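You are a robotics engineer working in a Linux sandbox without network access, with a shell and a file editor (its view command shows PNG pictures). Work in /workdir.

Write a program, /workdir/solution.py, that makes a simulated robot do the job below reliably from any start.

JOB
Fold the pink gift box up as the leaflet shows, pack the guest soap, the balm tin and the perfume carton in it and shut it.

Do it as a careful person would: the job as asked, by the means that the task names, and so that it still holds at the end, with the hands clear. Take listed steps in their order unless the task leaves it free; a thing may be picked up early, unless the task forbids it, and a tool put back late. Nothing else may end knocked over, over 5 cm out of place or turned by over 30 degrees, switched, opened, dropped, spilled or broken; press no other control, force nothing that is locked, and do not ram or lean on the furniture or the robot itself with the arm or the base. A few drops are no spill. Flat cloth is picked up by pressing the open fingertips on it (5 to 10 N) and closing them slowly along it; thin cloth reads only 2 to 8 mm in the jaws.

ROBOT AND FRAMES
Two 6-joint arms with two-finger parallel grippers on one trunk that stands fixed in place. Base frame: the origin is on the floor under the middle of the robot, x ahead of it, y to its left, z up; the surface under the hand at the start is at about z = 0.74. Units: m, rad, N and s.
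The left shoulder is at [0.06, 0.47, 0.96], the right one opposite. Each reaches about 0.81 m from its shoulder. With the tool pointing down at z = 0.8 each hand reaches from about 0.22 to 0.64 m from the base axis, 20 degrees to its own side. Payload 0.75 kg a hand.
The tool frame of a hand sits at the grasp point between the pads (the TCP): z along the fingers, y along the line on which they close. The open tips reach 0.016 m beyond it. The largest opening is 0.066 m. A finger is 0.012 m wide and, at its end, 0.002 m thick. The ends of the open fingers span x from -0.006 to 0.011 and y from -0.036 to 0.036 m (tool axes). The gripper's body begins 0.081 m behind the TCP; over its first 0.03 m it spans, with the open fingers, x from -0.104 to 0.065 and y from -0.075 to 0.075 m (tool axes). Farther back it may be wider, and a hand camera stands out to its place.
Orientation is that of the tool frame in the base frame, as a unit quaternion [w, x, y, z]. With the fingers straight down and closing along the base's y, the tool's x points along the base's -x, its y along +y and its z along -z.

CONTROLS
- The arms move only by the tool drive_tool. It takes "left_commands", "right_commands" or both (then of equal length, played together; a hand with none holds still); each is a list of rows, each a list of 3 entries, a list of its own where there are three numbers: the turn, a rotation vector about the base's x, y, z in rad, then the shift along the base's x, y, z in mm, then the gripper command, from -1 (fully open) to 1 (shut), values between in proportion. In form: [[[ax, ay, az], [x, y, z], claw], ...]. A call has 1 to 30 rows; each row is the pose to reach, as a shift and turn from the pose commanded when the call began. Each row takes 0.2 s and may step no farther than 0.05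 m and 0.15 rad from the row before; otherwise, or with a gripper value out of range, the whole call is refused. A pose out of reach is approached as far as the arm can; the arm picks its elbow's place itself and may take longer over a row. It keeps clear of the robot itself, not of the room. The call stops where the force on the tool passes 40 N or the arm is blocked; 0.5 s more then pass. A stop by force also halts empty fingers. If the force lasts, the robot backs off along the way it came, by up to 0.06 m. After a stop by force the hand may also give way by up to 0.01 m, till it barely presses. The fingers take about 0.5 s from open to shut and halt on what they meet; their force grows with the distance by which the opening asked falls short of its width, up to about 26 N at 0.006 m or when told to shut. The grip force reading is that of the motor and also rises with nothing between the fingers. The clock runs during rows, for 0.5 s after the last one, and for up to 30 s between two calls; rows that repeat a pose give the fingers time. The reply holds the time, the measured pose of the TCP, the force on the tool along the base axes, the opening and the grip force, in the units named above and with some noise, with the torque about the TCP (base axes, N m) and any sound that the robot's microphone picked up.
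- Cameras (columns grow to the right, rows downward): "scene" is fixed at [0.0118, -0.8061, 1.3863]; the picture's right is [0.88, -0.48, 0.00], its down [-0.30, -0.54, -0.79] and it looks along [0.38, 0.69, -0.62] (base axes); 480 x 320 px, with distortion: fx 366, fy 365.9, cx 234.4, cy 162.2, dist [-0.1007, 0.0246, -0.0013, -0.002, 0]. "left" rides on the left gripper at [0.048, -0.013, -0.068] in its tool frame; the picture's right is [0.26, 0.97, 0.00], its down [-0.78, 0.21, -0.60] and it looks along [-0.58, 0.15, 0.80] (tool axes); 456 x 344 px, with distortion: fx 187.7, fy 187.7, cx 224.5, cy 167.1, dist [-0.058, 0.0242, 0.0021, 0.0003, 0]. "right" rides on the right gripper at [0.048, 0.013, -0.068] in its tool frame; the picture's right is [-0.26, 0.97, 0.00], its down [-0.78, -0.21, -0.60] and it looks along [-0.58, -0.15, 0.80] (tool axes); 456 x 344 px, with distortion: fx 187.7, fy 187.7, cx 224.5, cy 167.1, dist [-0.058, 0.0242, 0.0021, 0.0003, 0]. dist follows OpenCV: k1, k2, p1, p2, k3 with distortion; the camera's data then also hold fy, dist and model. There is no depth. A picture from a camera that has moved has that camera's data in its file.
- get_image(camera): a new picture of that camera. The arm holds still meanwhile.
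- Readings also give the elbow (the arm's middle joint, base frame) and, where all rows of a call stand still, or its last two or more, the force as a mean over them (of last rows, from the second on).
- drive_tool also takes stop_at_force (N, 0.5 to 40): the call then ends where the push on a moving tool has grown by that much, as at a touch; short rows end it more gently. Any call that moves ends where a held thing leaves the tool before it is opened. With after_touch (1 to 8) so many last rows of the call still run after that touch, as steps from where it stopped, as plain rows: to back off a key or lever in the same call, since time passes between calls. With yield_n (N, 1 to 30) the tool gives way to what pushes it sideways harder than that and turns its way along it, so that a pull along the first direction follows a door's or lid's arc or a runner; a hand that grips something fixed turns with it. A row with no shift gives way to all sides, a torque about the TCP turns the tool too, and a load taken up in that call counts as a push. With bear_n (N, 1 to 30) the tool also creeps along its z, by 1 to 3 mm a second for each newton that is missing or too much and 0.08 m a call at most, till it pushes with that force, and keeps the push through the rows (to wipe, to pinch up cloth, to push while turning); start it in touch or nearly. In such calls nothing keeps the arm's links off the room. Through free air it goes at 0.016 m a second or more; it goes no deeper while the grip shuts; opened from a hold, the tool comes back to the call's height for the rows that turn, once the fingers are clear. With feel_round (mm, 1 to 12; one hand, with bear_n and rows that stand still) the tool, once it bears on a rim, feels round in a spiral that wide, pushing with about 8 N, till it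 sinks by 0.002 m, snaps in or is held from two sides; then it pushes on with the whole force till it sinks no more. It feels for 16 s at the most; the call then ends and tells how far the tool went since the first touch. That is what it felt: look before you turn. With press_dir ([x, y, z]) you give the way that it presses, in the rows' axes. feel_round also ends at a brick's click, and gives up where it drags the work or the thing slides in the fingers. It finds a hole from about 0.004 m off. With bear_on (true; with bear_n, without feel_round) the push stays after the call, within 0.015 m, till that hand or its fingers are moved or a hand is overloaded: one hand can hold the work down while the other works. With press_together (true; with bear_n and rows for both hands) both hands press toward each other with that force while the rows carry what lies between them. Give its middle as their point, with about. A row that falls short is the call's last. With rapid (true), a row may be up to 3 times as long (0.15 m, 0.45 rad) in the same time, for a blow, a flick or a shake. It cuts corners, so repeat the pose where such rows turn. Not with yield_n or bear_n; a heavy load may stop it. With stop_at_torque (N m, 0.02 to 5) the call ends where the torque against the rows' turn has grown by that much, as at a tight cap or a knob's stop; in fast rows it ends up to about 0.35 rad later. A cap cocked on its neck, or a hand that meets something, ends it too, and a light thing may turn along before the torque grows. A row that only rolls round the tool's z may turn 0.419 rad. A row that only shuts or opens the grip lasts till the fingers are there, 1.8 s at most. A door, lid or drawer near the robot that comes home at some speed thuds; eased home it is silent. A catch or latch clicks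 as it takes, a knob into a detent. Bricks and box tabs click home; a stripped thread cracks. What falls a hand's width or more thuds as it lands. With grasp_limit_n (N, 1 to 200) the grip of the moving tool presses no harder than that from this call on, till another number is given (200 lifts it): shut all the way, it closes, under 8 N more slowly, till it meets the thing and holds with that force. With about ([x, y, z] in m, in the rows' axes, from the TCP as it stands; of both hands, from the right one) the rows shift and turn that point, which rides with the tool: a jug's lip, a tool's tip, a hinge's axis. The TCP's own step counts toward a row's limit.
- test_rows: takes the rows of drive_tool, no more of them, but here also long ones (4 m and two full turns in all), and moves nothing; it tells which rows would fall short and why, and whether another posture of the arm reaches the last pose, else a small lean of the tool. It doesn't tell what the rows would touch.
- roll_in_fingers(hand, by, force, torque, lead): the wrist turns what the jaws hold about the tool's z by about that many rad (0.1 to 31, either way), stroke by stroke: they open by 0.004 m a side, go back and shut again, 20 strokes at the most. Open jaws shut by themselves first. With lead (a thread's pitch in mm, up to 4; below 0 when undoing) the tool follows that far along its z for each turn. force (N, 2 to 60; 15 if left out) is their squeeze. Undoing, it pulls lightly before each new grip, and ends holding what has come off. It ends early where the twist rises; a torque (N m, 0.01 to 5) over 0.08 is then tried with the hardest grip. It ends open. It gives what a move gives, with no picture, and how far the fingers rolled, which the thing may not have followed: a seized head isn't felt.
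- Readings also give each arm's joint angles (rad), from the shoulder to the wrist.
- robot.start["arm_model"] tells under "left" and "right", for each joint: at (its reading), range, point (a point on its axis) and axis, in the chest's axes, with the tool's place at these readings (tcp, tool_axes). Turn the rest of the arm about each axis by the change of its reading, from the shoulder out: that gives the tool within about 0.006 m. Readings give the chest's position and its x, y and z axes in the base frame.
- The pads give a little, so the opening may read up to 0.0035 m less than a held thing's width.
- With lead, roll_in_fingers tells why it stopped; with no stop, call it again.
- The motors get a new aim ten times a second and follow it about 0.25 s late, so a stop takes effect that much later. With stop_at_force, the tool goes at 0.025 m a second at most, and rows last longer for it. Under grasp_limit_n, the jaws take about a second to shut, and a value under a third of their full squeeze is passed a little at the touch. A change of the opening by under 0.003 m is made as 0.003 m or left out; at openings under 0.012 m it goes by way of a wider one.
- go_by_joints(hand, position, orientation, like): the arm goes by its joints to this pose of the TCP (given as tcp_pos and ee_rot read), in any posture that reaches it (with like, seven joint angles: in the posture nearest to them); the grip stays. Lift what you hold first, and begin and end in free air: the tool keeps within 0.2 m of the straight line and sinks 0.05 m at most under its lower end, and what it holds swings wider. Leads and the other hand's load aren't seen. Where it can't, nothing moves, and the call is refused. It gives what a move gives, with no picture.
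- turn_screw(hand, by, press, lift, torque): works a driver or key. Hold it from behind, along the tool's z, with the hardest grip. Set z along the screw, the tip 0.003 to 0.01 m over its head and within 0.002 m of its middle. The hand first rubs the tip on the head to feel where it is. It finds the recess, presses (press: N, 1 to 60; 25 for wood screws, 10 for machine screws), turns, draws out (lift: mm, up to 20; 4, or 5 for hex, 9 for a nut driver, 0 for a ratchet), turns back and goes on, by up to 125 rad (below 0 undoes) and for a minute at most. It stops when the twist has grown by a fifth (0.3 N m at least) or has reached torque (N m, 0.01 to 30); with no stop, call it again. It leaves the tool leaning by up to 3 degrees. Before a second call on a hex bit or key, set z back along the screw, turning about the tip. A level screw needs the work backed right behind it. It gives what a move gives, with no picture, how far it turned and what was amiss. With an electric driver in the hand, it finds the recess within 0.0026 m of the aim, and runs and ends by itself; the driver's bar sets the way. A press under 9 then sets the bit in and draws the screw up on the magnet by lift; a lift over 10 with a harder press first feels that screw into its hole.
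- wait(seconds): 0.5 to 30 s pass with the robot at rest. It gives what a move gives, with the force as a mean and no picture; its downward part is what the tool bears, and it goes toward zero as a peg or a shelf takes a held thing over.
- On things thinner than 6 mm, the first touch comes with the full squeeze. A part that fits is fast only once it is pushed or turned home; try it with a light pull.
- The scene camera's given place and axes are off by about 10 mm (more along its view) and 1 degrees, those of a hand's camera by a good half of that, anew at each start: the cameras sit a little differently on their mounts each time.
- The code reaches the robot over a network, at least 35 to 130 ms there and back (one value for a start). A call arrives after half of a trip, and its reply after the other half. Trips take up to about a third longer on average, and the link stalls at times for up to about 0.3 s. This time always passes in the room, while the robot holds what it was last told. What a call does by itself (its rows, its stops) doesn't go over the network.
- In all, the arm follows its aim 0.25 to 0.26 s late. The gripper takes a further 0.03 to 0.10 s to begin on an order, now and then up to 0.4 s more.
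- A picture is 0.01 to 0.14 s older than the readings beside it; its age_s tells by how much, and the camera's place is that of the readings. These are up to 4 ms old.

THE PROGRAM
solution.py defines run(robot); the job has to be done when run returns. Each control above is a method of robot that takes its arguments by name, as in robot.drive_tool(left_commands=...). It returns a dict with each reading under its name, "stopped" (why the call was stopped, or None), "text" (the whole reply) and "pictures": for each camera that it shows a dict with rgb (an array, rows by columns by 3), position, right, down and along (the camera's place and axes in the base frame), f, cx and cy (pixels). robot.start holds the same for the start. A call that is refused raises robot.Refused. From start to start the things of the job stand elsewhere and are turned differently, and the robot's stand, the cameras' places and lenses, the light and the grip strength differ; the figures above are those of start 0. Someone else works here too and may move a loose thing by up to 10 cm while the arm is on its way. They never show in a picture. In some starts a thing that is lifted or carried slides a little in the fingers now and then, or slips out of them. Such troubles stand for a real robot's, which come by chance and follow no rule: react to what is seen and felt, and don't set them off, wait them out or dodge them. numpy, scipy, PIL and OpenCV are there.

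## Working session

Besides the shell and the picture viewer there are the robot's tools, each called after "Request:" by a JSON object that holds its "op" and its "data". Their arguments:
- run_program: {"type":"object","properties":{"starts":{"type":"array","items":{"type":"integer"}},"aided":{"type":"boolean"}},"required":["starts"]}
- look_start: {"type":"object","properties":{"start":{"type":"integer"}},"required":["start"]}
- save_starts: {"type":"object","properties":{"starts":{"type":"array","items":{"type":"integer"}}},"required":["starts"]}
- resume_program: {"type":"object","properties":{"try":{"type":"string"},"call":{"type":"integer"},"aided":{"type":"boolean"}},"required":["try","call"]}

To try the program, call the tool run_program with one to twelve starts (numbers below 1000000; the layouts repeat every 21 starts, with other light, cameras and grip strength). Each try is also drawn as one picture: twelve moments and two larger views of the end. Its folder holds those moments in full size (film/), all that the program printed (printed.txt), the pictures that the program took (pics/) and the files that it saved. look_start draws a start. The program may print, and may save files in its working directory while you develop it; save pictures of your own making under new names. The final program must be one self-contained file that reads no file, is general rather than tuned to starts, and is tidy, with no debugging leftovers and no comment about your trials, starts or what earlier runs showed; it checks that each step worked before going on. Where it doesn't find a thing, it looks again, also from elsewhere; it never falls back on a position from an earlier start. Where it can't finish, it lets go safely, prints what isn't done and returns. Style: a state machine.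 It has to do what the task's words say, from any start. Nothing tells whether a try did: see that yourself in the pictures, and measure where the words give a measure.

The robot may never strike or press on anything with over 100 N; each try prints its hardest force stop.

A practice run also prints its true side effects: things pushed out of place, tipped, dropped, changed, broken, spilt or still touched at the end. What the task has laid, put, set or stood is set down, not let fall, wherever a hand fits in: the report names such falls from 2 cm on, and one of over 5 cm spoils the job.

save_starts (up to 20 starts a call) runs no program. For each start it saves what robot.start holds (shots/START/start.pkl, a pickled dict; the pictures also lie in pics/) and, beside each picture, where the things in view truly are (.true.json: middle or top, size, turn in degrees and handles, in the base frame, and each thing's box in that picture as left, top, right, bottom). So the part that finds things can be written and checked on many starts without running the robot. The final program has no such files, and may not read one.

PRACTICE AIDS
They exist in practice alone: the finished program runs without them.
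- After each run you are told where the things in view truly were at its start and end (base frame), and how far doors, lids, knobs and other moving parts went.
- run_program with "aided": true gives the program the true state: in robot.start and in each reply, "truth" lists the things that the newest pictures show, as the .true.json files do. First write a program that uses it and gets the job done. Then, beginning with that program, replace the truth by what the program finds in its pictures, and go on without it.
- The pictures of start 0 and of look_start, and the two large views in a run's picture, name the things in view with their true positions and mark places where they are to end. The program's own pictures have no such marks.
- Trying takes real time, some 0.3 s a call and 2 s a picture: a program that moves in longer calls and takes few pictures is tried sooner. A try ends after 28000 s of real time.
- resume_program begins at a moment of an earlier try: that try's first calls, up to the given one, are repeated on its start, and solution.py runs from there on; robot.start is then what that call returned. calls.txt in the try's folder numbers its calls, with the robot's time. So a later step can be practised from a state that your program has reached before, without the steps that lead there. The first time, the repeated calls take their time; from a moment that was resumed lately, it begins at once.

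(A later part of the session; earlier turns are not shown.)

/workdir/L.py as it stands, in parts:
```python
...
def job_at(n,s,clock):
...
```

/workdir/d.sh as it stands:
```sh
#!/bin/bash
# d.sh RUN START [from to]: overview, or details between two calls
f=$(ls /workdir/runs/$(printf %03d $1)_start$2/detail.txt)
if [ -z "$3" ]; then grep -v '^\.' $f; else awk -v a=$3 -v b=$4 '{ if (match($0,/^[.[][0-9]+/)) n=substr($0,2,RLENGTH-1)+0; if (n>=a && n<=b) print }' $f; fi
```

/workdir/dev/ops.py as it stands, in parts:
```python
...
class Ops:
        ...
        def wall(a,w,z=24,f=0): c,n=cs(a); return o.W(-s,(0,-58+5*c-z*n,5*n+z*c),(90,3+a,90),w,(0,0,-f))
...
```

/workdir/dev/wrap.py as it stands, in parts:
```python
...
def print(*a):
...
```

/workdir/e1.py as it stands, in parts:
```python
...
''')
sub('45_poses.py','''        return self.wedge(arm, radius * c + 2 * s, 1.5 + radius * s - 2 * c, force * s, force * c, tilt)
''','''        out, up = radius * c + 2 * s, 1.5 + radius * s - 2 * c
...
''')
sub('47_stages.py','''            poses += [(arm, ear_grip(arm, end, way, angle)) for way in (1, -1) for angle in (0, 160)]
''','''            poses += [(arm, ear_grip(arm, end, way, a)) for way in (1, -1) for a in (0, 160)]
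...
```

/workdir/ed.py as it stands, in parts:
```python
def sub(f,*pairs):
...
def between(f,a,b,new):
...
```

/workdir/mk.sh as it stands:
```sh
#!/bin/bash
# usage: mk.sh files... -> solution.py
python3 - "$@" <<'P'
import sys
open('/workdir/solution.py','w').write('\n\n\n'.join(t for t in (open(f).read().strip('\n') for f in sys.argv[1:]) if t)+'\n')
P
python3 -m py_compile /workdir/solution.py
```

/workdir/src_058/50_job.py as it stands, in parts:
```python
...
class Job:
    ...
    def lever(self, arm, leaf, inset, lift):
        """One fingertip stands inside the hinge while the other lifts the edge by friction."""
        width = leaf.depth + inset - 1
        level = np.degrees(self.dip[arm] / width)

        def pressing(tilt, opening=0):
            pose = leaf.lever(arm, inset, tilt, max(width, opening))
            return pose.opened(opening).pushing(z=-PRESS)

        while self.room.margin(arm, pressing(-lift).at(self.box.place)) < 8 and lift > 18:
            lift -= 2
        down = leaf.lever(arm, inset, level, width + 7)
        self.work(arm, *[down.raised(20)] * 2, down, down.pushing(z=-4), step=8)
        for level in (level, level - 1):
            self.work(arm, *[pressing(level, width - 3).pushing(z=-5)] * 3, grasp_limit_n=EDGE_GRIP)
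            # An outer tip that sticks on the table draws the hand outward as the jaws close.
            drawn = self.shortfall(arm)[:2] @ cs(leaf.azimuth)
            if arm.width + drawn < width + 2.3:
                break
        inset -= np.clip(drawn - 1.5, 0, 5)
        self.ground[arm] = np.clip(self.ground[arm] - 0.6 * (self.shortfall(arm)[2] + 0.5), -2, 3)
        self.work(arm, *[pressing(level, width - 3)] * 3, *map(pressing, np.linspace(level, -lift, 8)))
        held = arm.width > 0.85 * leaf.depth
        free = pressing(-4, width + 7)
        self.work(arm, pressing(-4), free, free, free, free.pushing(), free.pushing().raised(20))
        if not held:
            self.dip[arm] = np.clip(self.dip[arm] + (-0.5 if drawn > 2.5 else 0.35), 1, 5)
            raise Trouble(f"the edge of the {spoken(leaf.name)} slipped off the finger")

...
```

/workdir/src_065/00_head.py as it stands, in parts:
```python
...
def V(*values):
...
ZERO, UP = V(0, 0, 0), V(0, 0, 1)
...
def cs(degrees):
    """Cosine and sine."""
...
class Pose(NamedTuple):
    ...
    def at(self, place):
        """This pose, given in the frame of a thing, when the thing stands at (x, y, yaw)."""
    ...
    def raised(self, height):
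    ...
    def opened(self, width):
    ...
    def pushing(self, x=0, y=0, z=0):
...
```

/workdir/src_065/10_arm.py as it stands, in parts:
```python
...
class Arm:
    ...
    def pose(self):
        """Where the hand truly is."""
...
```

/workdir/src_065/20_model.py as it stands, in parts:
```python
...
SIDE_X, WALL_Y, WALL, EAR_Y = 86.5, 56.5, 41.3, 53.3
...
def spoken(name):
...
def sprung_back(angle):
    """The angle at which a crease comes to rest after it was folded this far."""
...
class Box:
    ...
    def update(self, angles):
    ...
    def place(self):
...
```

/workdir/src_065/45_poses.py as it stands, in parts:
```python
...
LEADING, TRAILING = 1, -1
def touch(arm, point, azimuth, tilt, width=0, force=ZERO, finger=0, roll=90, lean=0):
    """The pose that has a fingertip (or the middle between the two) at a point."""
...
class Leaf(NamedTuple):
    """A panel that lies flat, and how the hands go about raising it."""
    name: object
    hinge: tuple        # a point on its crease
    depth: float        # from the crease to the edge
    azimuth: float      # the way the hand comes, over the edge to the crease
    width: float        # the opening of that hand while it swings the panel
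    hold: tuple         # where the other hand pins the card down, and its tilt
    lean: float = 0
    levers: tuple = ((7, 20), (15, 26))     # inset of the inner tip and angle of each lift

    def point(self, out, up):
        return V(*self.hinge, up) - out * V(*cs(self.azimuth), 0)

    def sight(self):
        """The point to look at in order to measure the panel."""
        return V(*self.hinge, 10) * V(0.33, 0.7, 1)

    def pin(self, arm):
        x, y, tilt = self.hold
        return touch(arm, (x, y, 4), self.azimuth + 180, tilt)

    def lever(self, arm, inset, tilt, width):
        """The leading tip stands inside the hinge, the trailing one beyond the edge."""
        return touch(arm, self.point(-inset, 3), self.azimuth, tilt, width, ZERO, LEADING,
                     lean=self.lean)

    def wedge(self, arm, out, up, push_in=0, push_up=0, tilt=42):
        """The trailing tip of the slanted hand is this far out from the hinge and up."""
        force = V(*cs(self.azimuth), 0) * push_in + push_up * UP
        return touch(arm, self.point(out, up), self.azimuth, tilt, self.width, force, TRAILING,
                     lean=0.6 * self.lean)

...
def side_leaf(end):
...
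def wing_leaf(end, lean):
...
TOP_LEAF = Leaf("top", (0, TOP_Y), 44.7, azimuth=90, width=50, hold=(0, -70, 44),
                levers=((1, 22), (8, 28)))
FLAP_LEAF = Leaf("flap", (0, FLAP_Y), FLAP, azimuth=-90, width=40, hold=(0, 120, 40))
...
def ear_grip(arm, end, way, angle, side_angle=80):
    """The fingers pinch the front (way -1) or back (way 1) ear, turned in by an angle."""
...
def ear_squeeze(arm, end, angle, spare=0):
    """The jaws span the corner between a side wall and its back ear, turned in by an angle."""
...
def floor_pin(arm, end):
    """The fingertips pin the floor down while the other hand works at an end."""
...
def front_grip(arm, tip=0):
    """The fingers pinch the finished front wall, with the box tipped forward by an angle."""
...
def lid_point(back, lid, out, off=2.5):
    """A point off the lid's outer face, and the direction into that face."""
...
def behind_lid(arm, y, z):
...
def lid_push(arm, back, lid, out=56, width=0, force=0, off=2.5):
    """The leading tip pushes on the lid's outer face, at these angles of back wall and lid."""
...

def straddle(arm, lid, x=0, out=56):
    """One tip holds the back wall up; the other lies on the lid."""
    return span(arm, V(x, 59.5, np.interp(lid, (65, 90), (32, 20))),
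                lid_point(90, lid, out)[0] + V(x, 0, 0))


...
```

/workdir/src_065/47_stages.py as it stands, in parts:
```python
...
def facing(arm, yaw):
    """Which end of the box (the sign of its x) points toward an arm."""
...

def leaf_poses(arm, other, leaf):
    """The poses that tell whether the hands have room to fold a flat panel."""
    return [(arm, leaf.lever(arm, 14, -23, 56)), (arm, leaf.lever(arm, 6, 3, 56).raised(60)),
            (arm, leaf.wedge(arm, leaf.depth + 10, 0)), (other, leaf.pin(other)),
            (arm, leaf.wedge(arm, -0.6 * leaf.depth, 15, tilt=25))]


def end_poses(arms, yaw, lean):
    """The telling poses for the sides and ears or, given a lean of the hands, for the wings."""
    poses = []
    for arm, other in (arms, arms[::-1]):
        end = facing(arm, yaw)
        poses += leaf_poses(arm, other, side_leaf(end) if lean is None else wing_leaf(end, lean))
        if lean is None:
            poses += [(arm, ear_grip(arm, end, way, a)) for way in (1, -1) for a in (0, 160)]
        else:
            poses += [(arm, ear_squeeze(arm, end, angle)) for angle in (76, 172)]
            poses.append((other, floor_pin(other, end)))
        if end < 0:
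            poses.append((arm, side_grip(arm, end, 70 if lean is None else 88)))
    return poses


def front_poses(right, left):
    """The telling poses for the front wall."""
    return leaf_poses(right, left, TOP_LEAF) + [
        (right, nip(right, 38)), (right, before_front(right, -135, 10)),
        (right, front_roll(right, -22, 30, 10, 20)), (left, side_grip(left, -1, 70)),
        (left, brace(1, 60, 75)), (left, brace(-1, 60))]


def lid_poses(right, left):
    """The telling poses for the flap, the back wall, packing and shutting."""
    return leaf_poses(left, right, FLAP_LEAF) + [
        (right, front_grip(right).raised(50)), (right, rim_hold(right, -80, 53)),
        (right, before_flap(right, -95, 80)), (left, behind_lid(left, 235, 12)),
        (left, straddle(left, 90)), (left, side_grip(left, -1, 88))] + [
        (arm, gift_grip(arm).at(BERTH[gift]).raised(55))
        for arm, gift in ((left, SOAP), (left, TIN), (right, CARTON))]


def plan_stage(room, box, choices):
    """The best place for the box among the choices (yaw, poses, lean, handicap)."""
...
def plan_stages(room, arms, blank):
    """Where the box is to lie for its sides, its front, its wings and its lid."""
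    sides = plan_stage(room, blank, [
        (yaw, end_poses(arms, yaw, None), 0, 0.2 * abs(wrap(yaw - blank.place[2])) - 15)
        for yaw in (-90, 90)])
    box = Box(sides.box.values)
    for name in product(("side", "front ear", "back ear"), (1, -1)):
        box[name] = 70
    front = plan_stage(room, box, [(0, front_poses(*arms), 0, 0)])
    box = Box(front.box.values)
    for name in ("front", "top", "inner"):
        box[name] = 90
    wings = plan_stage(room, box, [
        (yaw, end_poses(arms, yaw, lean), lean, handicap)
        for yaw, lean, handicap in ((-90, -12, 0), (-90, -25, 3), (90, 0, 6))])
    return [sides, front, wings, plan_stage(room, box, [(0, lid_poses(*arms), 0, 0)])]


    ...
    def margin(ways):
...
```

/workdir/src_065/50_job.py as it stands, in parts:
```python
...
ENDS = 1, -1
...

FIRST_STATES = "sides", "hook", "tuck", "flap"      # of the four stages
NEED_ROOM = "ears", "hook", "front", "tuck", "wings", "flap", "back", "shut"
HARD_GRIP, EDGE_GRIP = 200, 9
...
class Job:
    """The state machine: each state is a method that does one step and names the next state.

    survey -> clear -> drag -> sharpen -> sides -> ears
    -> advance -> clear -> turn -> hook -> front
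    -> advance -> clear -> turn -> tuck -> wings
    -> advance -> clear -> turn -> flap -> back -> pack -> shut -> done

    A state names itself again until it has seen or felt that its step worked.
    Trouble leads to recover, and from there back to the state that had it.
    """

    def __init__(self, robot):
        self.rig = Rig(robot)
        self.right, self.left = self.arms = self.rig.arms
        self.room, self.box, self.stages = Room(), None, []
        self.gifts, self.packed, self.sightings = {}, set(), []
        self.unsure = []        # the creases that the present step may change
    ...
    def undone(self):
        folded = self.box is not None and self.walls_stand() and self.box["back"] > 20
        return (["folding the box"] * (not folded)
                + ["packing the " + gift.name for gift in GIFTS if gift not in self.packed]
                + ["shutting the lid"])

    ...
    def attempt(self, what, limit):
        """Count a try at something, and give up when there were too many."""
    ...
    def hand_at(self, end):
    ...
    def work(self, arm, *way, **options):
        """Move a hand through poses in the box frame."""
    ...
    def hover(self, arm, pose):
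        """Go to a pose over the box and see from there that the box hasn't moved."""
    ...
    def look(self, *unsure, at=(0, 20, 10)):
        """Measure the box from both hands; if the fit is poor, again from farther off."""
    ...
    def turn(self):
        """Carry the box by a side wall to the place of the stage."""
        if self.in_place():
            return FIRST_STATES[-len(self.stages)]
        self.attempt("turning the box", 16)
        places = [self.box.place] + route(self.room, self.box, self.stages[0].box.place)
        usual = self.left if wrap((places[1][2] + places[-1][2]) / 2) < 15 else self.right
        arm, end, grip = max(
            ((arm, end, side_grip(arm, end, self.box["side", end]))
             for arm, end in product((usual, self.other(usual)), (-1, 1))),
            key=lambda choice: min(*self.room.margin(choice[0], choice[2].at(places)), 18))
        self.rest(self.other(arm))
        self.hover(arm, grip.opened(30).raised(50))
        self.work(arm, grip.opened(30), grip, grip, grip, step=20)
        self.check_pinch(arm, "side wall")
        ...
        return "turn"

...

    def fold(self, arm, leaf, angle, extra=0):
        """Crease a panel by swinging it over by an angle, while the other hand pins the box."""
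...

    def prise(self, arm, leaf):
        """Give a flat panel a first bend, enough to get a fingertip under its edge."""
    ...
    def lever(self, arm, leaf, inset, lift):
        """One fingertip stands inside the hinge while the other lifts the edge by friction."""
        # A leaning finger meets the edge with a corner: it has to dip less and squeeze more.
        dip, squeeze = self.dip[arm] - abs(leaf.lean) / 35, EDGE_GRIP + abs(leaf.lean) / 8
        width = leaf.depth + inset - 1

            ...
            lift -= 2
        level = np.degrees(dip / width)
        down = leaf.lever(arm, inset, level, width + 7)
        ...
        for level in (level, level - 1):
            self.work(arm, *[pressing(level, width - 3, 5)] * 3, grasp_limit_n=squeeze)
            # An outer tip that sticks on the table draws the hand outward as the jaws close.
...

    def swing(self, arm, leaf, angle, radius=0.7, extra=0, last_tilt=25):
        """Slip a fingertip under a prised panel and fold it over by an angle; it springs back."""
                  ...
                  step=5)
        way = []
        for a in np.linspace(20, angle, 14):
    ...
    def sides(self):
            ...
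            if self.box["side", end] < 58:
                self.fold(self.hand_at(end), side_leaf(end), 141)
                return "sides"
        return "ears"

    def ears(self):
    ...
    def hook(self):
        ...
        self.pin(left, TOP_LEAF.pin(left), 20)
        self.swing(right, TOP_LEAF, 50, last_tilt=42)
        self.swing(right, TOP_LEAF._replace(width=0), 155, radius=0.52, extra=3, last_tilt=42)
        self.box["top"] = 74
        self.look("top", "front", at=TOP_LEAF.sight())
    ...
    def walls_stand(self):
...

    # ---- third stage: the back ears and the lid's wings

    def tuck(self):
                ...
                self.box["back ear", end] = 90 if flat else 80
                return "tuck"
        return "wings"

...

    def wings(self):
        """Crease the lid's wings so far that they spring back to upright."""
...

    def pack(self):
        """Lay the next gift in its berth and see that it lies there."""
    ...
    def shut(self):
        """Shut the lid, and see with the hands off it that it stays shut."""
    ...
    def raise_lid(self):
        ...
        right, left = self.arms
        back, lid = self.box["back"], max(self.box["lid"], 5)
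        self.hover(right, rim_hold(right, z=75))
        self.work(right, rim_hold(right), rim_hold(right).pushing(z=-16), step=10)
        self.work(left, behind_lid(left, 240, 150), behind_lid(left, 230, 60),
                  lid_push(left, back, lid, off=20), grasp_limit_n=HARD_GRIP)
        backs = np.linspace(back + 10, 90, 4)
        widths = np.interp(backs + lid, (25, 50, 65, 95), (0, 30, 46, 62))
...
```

```bash
cd /workdir && python3 - <<'E'
from ed import *
sub('45_poses.py','''    def pin(self, arm):
        x, y, tilt = self.hold
        return touch(arm, (x, y, 4), self.azimuth + 180, tilt)
''','''    def pin(self, arm, slope=0):
        """The fingertips stand on the card; on the lid, that slopes as the back wall does."""
        x, y, tilt = self.hold
        point = V(x, WALL_Y, 4) + (y - WALL_Y) * V(0, *cs(slope))
        return touch(arm, point, self.azimuth + 180, tilt)
''','''def straddle(arm''','''def lid_pull(arm, back):
    """The tips lie on the inner face of the lid, which is in line with the back wall."""
    return touch(arm, lid_point(back, 0, 45, -2.5)[0], -90, 20)


def straddle(arm''')
sub('47_stages.py','''    """Where the box is to lie for its sides, its front, its wings and its lid."""''',
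'''    """Where the box is to lie for its sides, front, back ears, back wall, wings and lid."""''',
'''    wings = plan_stage(room, box, [''','''    ends = plan_stage(room, box, [''',
'''    return [sides, front, wings, plan_stage(room, box, [(0, lid_poses(*arms), 0, 0)])]''',
'''    lid = plan_stage(room, box, [(0, lid_poses(*arms), 0, 0)])
    return [sides, front, ends, lid, ends, lid]''',
'(left, behind_lid(left, 235, 12))','(left, behind_lid(left, 250, 12))')
f='50_job.py'
sub(f,'FIRST_STATES = "sides", "hook", "tuck", "flap"      # of the four stages','FIRST_STATES = "sides", "hook", "tuck", "back", "wings", "flap"     # of the six stages',
'''    -> advance -> clear -> turn -> tuck -> wings
    -> advance -> clear -> turn -> flap -> back -> pack -> shut -> done
''','''    -> advance -> clear -> turn -> tuck
    -> advance -> clear -> turn -> back
    -> advance -> clear -> turn -> wings
    -> advance -> clear -> turn -> flap -> pack -> shut -> done
''','self.walls_stand() and self.box["back"] > 20','self.walls_stand() and self.box["flap"] >= 48',
'"turning the box", 16','"turning the box", 24',
'''        self.swing(right, TOP_LEAF, 50, last_tilt=42)
        self.swing(right, TOP_LEAF._replace(width=0), 155, radius=0.52, extra=3, last_tilt=42)
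''','''        for leaf, angle, radius in ((TOP_LEAF, 50, 0.7), (TOP_LEAF._replace(width=0), 155, 0.52)):
            self.slip_under(right, leaf)
            self.swing(right, leaf, angle, radius, extra=3, last_tilt=42)
''','''                self.fold(self.hand_at(end), side_leaf(end), 141)
                return "sides"
        return "ears"
''','''                self.fold_side(self.hand_at(end), side_leaf(end), 141)
                return "sides"
        return "ears"

    def fold_side(self, arm, leaf, angle):
        """Crease a side wall by swinging it over by an angle, while the other hand pins the box."""
        self.attempt("folding the " + spoken(leaf.name), 10)
        self.unsure = [leaf.name]
        if self.box[leaf.name] < 10:
            self.prise(arm, leaf)
        self.pin(self.other(arm), leaf.pin(self.other(arm)), 18)
        self.slip_under(arm, leaf)
        self.swing(arm, leaf, angle)
        self.box[leaf.name] = sprung_back(angle)
        self.look(leaf.name, at=leaf.sight())
''','''    # ---- third stage: the back ears and the lid's wings''','''    # ---- third stage: the back ears''',
'''                return "tuck"
        return "wings"''','''                return "tuck"
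        return "advance"''')
between(f,'    def fold(self, arm, leaf, angle, extra=0):','    def prise(','')
between(f,'    def swing(self','        way = []','''    def slip_under(self, arm, leaf, reach=10, force=1.5):
        """Slip a fingertip so far under a panel's raised edge."""
        depth = leaf.depth
        self.work(arm, leaf.wedge(arm, depth + 14, 60), leaf.wedge(arm, depth + 12, 15),
                  grasp_limit_n=HARD_GRIP)
        self.work(arm, leaf.wedge(arm, depth + 10, 2.8), leaf.wedge(arm, depth - reach, 2.8, force),
                  step=5)

    def swing(self, arm, leaf, angle, radius=0.7, extra=0, last_tilt=25):
        """Fold a panel over by an angle with the fingertip that is under it; it springs back."""
        depth = leaf.depth
''')
between(f,'    def wings(self):','    def pack(self):','''    # ---- fourth stage: the back wall

    def back(self):
        """Fold the back wall up, then open the lid so wide that it can be pressed on the table."""
        right, left = self.arms
        if 8 < self.box["back"] + self.box["lid"] < 24:
            return "advance"
        self.attempt("folding the back wall", 5)
        self.unsure = ["back", "lid"]
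        grip = front_grip(right)
        self.hover(right, grip.opened(34).raised(50))
        self.work(right, grip.opened(34), *[grip] * 4, step=20)
        if self.box["back"] + self.box["lid"] < 16:
            self.raise_back()
        self.work(right, grip.pushing(z=-10))
        way = [lid_pull(left, back) for back in np.linspace(60, 12, 6)]
        self.work(left, way[0].raised(80))
        self.work(left, *way, *way[::-1], step=10)
        self.work(right, grip, *[grip.opened(34)] * 3, grip.opened(34).raised(50))
        self.box.update({"back": 17, "lid": 0})
        self.look("back", "lid", at=(0, 50, 40))
        return "back"

    def raise_back(self):
        """Tip the held box to get a finger under the lid, and push until the back wall stands."""
        right, left = self.arms
        grip = front_grip(right)
        self.work(right, front_grip(right, 8), front_grip(right, 16), step=5)
        self.work(left, behind_lid(left, 285, 120), behind_lid(left, 265, 50),
                  behind_lid(left, 245, 12), behind_lid(left, 200, 14), step=20)
        self.work(right, front_grip(right, 8), grip, grip.pushing(z=-10), step=5)
        way = [lid_push(left, back, lid, out, force=1.5) for back, lid, out in (
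            (15, 8, 100), (30, 8, 85), (45, 8, 65), (60, 8, 55), (80, 10, 50), (90, 22, 50))]
        self.work(left, *way, way[-1], step=12)
        self.work(left, *[pose.pushing() for pose in way[:0:-1]],
                  behind_lid(left, 255, 70), behind_lid(left, 245, 165), step=20)

    # ---- fifth stage: the lid's wings

    def wings(self):
        """Crease the lid's wings so far that they spring back to upright."""
        for end in ENDS:
            if self.box["wing", end] < 80:
                self.fold_on_lid(self.hand_at(end), wing_leaf(end, self.stages[0].lean), 178)
                return "wings"
        return "advance"

    def fold_on_lid(self, arm, leaf, angle):
        """Crease a wing or the flap, while the other hand rocks the lid down onto the table."""
        self.attempt("folding the " + spoken(leaf.name), 6)
        self.unsure = [leaf.name, "back"]
        other, slope = self.other(arm), self.box["back"] + self.box["lid"]
        arc = [leaf.pin(other, a) for a in np.linspace(slope + 10, 7, 4)]
        self.hover(other, arc[0].raised(55))
        self.work(other, *arc, step=8)
        self.slip_under(arm, leaf, reach=7, force=0)
        self.work(other, leaf.pin(other), leaf.pin(other).pushing(z=-18), step=4)
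        self.swing(arm, leaf, angle, extra=2)
        self.work(other, leaf.pin(other), *arc[::-1], step=4)
        self.box[leaf.name] = sprung_back(angle)
        self.look(*self.unsure, at=leaf.sight())

    # ---- last stage: the lid's flap, the gifts and shutting

    def flap(self):
        """Crease the lid's flap only part way: its spring is what will hold the lid shut."""
        if self.box["flap"] < 48:
            self.fold_on_lid(self.left, FLAP_LEAF, 125)
            return "flap"
        return "pack"

''')
sub(f,'''        back, lid = self.box["back"], max(self.box["lid"], 5)
''','''        back, lid = max(self.box["back"], 30), max(self.box["lid"], 5)
''','''        self.work(left, behind_lid(left, 240, 150), behind_lid(left, 230, 60),
                  lid_push(left, back, lid, off=20), grasp_limit_n=HARD_GRIP)
''','''        self.work(left, behind_lid(left, 250, 150), behind_lid(left, 245, 50),
                  behind_lid(left, 225, 12), grasp_limit_n=HARD_GRIP)
        self.work(left, behind_lid(left, 178, 13), lid_push(left, 15, lid, 75),
                  lid_push(left, back, lid, off=10), step=12)
''')
E
./d.sh 72 1048 | grep '^\[' | grep -A1 tuck | tail -3; ./d.sh 72 1074 | grep '^\[' | grep -A1 tuck | tail -1
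cat > dev/x1.py <<'E'
FROM=['072_start1048']; AT='advance'
def fix(job): job.stages=job.stages*2
E
./mk.sh src/*.py dev/wrap.py dev/x1.py
```

```text
[305] 605.9 tuck
[314] 631.9 tuck
[314] 631.9 wings
[311] 631.1 wings
```

Request:
{"op": "resume_program", "data": {"try": "072_start1048", "call": 313, "aided": true}}

```text
start 1048: the program ran to its end; ended at 964 s after 165 calls; force stops 0; side effects: none; picture: runs/073_start1048/film.png
truly, at the start (base frame, m): pink gift box middle [0.416, -0.07, 0.741], turned -120.0 degrees; guest soap middle [0.542, 0.266, 0.749], turned 101.0 degrees; pink gift box inside top [0.417, -0.071, 0.743], turned -120.0 degrees; balm tin middle [0.303, 0.151, 0.749], turned -5.0 degrees; perfume carton middle [0.598, -0.268, 0.75], turned 135.0 degrees; pink gift box right side middle [0.363, -0.163, 0.741], turned to 0.0 degrees (shut 90.0, open 0.0); pink gift box right back ear middle [0.429, -0.201, 0.741], turned to 0.0 degrees (shut 90.0, open 0.0); pink gift box right front ear middle [0.294, -0.124, 0.741], turned to -0.0 degrees (shut 90.0, open 0.0); pink gift box back wall middle [0.483, -0.108, 0.741], turned to -0.0 degrees (shut 90.0, open 0.0); pink gift box right lid wing middle [0.5, -0.229, 0.741], turned to 0.0 degrees (shut 90.0, open 0.0); pink gift box front wall middle [0.348, -0.032, 0.741], turned to -0.0 degrees (shut 90.0, open 0.0); pink gift box wall top middle [0.328, -0.02, 0.741], turned to -0.0 degrees (shut 90.0, open 0.0); pink gift box lid middle [0.545, -0.144, 0.741], turned to -0.0 degrees (shut 90.0, open 0.0); pink gift box inner wall middle [0.307, -0.009, 0.741], turned to 0.0 degrees (shut 90.0, open 0.0); pink gift box left side middle [0.469, 0.023,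 0.741], turned to 0.0 degrees (shut 90.0, open 0.0); pink gift box left back ear middle [0.535, -0.015, 0.741], turned to 0.0 degrees (shut 90.0, open 0.0)
truly, at the end (base frame, m): pink gift box inside top [0.378, -0.018, 0.743], turned -1.0 degrees; pink gift box wall top middle [0.377, -0.073, 0.782], turned to 94.3 degrees (shut 90.0, open 0.0); pink gift box front wall middle [0.377, -0.076, 0.762], turned to 89.3 degrees (shut 90.0, open 0.0); pink gift box inner wall middle [0.377, -0.069, 0.762], turned to 84.7 degrees (shut 90.0, open 0.0); pink gift box lid flap middle [0.377, -0.065, 0.761], turned to 83.5 degrees (shut 90.0, open 0.0); pink gift box left side middle [0.291, -0.018, 0.762], turned to 89.8 degrees (shut 90.0, open 0.0); pink gift box left lid wing middle [0.296, -0.013, 0.765], turned to 89.5 degrees (shut 90.0, open 0.0); pink gift box back wall middle [0.379, 0.038, 0.762], turned to 87.2 degrees (shut 90.0, open 0.0); pink gift box lid middle [0.378, -0.012, 0.78], turned to 95.9 degrees (shut 90.0, open 0.0)
truly, parts that move: pink gift box right side turns from 90 (shut) to 0 (open) degrees: 0 at the start, 0 to 139.7 on the way, 89.8 at the end; pink gift box right back ear turns from 90 (shut) to 0 (open) degrees: 0 at the start, -8.7 to 172 on the way, 98.4 at the end; pink gift box right front ear turns from 90 (shut) to 0 (open) degrees: -0 at the start, -8.7 to 146.4 on the way, 89.5 at the end; pink gift box back wall turns from 90 (shut) to 0 (open) degrees: -0 at the start, -0.8 to 91 on the way, 87.2 at the end; pink gift box right lid wing turns from 90 (shut) to 0 (open) degrees: 0 at the start, 0 to 172 on the way, 87.6 at the end; pink gift box front wall turns from 90 (shut) to 0 (open) degrees: -0 at the start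, -0.2 to 90.5 on the way, 89.3 at the end; pink gift box wall top turns from 90 (shut) to 0 (open) degrees: -0 at the start, -0 to 133.7 on the way, 94.3 at the end; pink gift box lid turns from 90 (shut) to 0 (open) degrees: -0 at the start, -1.9 to 96 on the way, 95.9 at the end
The box is folded, packed and shut.
calls 479 pics 49 cpu 4 clock 963.6
```

```bash
cd /workdir && ./d.sh 73 1048 322 420 | grep -v -e GIFT -e 'look:' -e 'rest:' -e hovermis | sed -E 's/:[0-9]+//; s/ e\[[^]]*\]//g' | cut -c1-140 | head -105
```

```text
.322 turn r[-88.6 19.6 70.9] w29.9 | tilt=0
  LOOK err[ 4.1 -4.6 -0.5] mis 0.000 be- 90/101 |
[326] 656.0 turn
[326] 656.0 back
.326 hover r[1.4 -52.8 73.6] w33.6 |
.328 back r[1.1 -51.8 22.8] w8.4 | @=(394,-5,0) tilt=2 top=84
.329 raise_back r[3.4 -60. 22.8] w8.4 | @=(397,-11,0) tilt=18
.330 raise_back l[3.3 198.9 15.1] w0.0 | @=(396,-11,0)
.331 raise_back r[2.9 -54. 22.5] w8.4 | @=(396,-7,-1) tilt=5 top=86 inner=95 lid=8
.332 raise_back l[7.9 43.6 89.6] w0.0 | back=91 lid=12 be+=96
.333 raise_back l[4. 246. 169.1] w0.0 | tilt=4 back=41 be+=91
.334 back r[3. -54.7 22.5] w8.4 |
.335 back l[1.6 96.1 157.4] w0.0 | @=(396,-8,-1) tilt=3 lid=1
.336 back l[2.5 97.8 77.6] w0.0 | back=19 lid=-2
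.337 back r[1.8 -52.7 72.7] w34.5 | @=(396,-5,-1) tilt=0 inner=92 back=22
  LOOK err[ 4.4 -5.8 -0.5] mis 0.000 back 23/22 lid -2/-1 be- 90/101 |
[341] 692.0 back
[341] 692.0 advance
[344] 695.7 clear
[344] 695.7 turn
.345 hover r[-86.8 16.9 71.7] w29.6 |
.347 turn r[-88.8 17.1 21.8] w1.7 | @=(393,-5,-1) tilt=3
.348 turn r[34.1 -76.9 25.4] w1.7 | @=(447,5,90)
.349 turn r[-89. 17.8 71.6] w29.9 | tilt=0
  LOOK err[ 4.8 -4.6 -0.4] mis 0.000 be- 90/101 |
[353] 715.3 turn
[353] 715.3 wings
.353 hover r[-23.1 106.2 89.7] w0.0 |
.355 fold_on_lid r[-24.3 113.4 11.2] w0.0 | @=(445,5,90) tilt=15
.356 slip_under l[111.8 145.9 31.4] w40.3 |
.357 slip_under l[92.6 147.1 18.4] w40.3 |
.358 fold_on_lid r[-24.2 113. 3. ] w0.0 | @=(442,4,90) tilt=22 lid=0 w+=10 w-=2
.359 swing l[77.4 146.5 35.7] w40.9 | w+=60
.360 swing l[40.2 147.2 15.9] w40.0 | w+=172
.361 swing l[109.5 149.2 87.7] w40.3 | w+=90
.362 fold_on_lid r[-23.1 105.4 34.1] w0.0 | @=(447,4,90) tilt=0
  LOOK err[ 4.6 -5.6 -0.1] mis 0.000 back 24/22 be- 90/101 w+ 97/90 |
[366] 742.9 wings
.366 hover l[24.1 105.1 90.9] w0.0 |
.368 fold_on_lid l[25.1 112.2 11.4] w0.0 | @=(444,4,90) tilt=16 w+=88
.369 slip_under r[-110.9 146.8 30.2] w40.3 | tilt=17
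.370 slip_under r[-91.4 148.8 17.5] w40.3 | @=(445,7,90)
.371 fold_on_lid l[24.6 112.5 4.6] w0.0 | @=(443,6,90) tilt=22 w-=11
.372 swing r[-76.5 148.6 34.3] w40.9 | @=(443,7,90) w-=58
.373 swing r[-39. 148.9 13.9] w40.3 | w-=172
.374 swing r[-107.3 149.6 87. ] w40.3 | w-=90
.375 fold_on_lid l[23.6 104.3 36.3] w0.0 | @=(448,7,90) tilt=0
  LOOK err[ 5.4 -6.5 -0.8] mis 0.000 back 24/22 be- 90/101 w+ 97/88 w- 93/90 |
[379] 770.8 wings
[379] 770.8 advance
[382] 774.6 clear
[382] 774.6 turn
.383 hover r[-86.6 18.3 71.6] w29.9 |
.385 turn r[-87.7 19.6 21.2] w1.7 | @=(448,6,90) tilt=2
.386 turn r[0.4 141.5 25. ] w1.7 | @=(393,-10,1) tilt=3
.387 turn r[-88.6 19. 72.9] w29.9 | @=(392,-11,0) tilt=0
  LOOK err[ 4.1 -5.1 -0.8] mis 0.000 be- 90/101 w+ 97/88 |
[391] 794.9 turn
[391] 794.9 flap
.392 hover r[1.4 111.3 90. ] w0.0 |
.394 fold_on_lid r[2.3 119.1 10. ] w0.0 | @=(392,-9,0) tilt=15
.395 slip_under l[6.1 229.9 30.4] w39.7 |
.396 slip_under l[4.6 210. 17.8] w39.7 |
.397 fold_on_lid r[2.6 119.5 3.2] w0.0 | @=(392,-7,0) tilt=22 lid=2 flap=8
.398 swing l[5.5 204.4 30.9] w40.6 | flap=36
.399 swing l[4.3 174.4 29.4] w40.3 | @=(392,-8,0) tilt=21 lid=0 flap=118
.400 swing l[3.7 228.8 88.5] w39.7 | flap=59
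.401 fold_on_lid r[0.3 110.4 32.8] w0.0 | @=(392,-12,1) tilt=0
  LOOK err[ 4.4 -5.3 -1.2] mis 0.000 back 22/21 flap 64/59 be- 90/100 w+ 97/88 |
[405] 826.3 flap
[405] 826.3 pack
.406 pick l[154.6 283.1 78.6] w66.1 |
.408 pick l[156. 282.5 7.1] w60.0 |
.409 pick l[156.4 283.1 6.1] w41.5 |
.410 put l[-49.3 0.3 105.9] w41.5 |
.412 set_down l[-49.4 -0.3 13.5] w41.5 | @=(389,-13,0)
.413 set_down l[-49.2 0.7 9.8] w48.4 | @=(385,-13,1) s-=89
.414 set_down l[-47.4 0.8 80.3] w65.5 | @=(384,-12,1)
.416 pack l[-47.3 -0.2 142. ] w65.5 |
  LOOK err[ 4.7 -5.3 -1.1] mis 0.000 flap 64/59 be- 90/100 w+ 97/88 |
[420] 855.8 pack
```

```bash
cd /workdir; python3 - <<'E'
from ed import *
sub('45_poses.py','return touch(arm, point, self.azimuth + 180, tilt)','return touch(arm, point, self.azimuth + 180, tilt - 0.6 * slope)',
'''        return touch(arm, self.point(-inset, 3), self.azimuth, tilt, width, ZERO, LEADING,
                     lean=self.lean)''','''        return touch(arm, self.point(-inset, 3), self.azimuth, tilt, width, ZERO, LEADING)''',
'lean=0.6 * self.lean)','lean=self.lean)',
'''    lean: float = 0
''','''    lean: float = 0     # sideways, for the sake of that hand's reach
''','''"""The fingertips stand on the card; on the lid, that slopes as the back wall does."""''',
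'''"""The fingertips stand on the card, which may slope up from the back wall's crease."""''',
"for the sake of that hand's reach","of the swinging hand, for the sake of its reach")
f='50_job.py'
sub(f,'''        # A leaning finger meets the edge with a corner: it has to dip less and squeeze more.
        dip, squeeze = self.dip[arm] - abs(leaf.lean) / 35, EDGE_GRIP + abs(leaf.lean) / 8
''','','np.degrees(dip / width)','np.degrees(self.dip[arm] / width)','grasp_limit_n=squeeze','grasp_limit_n=EDGE_GRIP',
'np.linspace(60, 12, 6)','np.linspace(60, 9, 6)','self.box["lid"] < 24:','self.box["lid"] < 25:','{"back": 17, "lid": 0}','{"back": 19, "lid": 0}')
f='47_stages.py'
between(f,'def leaf_poses','        if end < 0:','''def swing_poses(arm, other, leaf):
    """The poses that tell whether the hands have room to swing a panel over."""
    return [(arm, leaf.wedge(arm, leaf.depth + 10, 0)), (arm, leaf.wedge(arm, leaf.depth + 10, 70)),
            (arm, leaf.wedge(arm, -0.6 * leaf.depth, 15, tilt=25)), (other, leaf.pin(other))]


def flat_leaf_poses(arm, other, leaf):
    """The telling poses for a panel that has to be prised off the table."""
    return swing_poses(arm, other, leaf) + [(arm, leaf.lever(arm, 14, -23, 56)),
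                                            (arm, leaf.lever(arm, 6, 3, 56).raised(60))]


def lid_leaf_poses(arm, other, leaf):
    """The telling poses for a panel of the sloping lid."""
    return swing_poses(arm, other, leaf) + [(other, leaf.pin(other, 30).raised(55))]


def end_poses(arms, yaw, lean):
    """The telling poses for the sides and ears or, given a lean of the hands, for the wings."""
    poses = []
    for arm, other in (arms, arms[::-1]):
        end = facing(arm, yaw)
        if lean is None:
            poses += flat_leaf_poses(arm, other, side_leaf(end))
            poses += [(arm, ear_grip(arm, end, way, a)) for way in (1, -1) for a in (0, 160)]
        else:
            poses += lid_leaf_poses(arm, other, wing_leaf(end, lean))
            poses += [(arm, ear_squeeze(arm, end, angle)) for angle in (76, 172)]
            poses.append((other, floor_pin(other, end)))
''')
sub(f,'return leaf_poses(right, left, TOP_LEAF)','return flat_leaf_poses(right, left, TOP_LEAF)',
'return leaf_poses(left, right, FLAP_LEAF)','return lid_leaf_poses(left, right, FLAP_LEAF)',
'((-90, -12, 0), (-90, -25, 3), (90, 0, 6))','((-90, -7, 0), (-90, -15, 3), (90, 0, 6))')
E
cat > pl.py <<'E'
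from L import *
seen={}
for d in sorted(glob.glob('runs/0[5-7]*/snap.pkl'),reverse=True):
    n,s=d.split('/')[1].split('_start'); n=int(n); s=int(s)
    if s%21 in seen or n not in (56,57,58,62,72): continue
    try: j=job_at(n,s,45)
    except Exception as e: continue
    if not j.stages: continue
    seen[s%21]=j
for k,j in sorted(seen.items()):
    st=plan_stages(j.room,j.arms,j.box)
    m=lambda s:round(float(min(j.room.margin(a,p.at(s.box.place)) for a,p in s.poses)))
    print(k,'old',j.stages[-2].box.place.astype(int),m(j.stages[-2]),'new',st[2].box.place.astype(int),st[2].lean,m(st[2]),st[3].box.place.astype(int),m(st[3]),round(float(j.room.margin(j.left,lid_pull(j.left,60).raised(80).at(st[3].box.place)))))
E
python3 pl.py
```

```text
0 old [290   0 -90] 30 new [340  30 -90] -7 30 [380 -15   0] 30 106
1 old [290   0 -90] 29 new [310  30 -90] -7 35 [380 -15   0] 30 101
2 old [290   0 -90] 34 new [350   0 -90] -7 39 [400 -30   0] 31 112
3 old [340   0 -90] 30 new [390   0 -90] -7 37 [400 -30   0] 31 113
4 old [290   0 -90] 34 new [350 -30 -90] -7 46 [390 -30   0] 39 110
5 old [290   0 -90] 32 new [380 -15 -90] -7 35 [380 -15   0] 30 109
6 old [330   0 -90] 32 new [330 -45 -90] -7 38 [390 -45   0] 47 113
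7 old [290   0 -90] 29 new [360   0 -90] -7 43 [380 -15   0] 30 101
8 old [450  15  90] 34 new [380 -15 -90] -7 31 [380 -15   0] 30 102
9 old [340   0 -90] 31 new [390   0 -90] -7 38 [380 -15   0] 30 108
10 old [290   0 -90] 31 new [350  15 -90] -7 34 [380 -15   0] 30 103
11 old [290   0 -90] 31 new [370 -15 -90] -7 33 [380 -15   0] 30 113
12 old [300   0 -90] 30 new [310  75 -90] -7 32 [380 -15   0] 30 103
13 old [340   0 -90] 30 new [390   0 -90] -7 37 [380 -15   0] 30 106
14 old [450 -45  90] 30 new [ 320 -105  -83] -7 26 [390 -60   7] 31 108
15 old [290   0 -90] 28 new [380  15 -90] -7 35 [380 -15   0] 30 100
16 old [330   0 -90] 34 new [390   0 -90] -7 36 [400 -30   0] 31 112
17 old [330   0 -90] 35 new [390   0 -90] -7 37 [400 -30   0] 31 110
18 old [330   0 -90] 31 new [390   0 -90] -7 36 [380 -15   0] 30 100
19 old [450   0  90] 39 new [390   0 -90] -7 38 [400 -30   0] 31 117
20 old [340   0 -90] 30 new [390   0 -90] -7 37 [400 -30   0] 31 111
```

```bash
cd /workdir && : > dev/x1.py && ./mk.sh src/*.py dev/wrap.py dev/x1.py; awk 'length>100{print FILENAME": "FNR}' src/*.py
```

```text
(no output)
```

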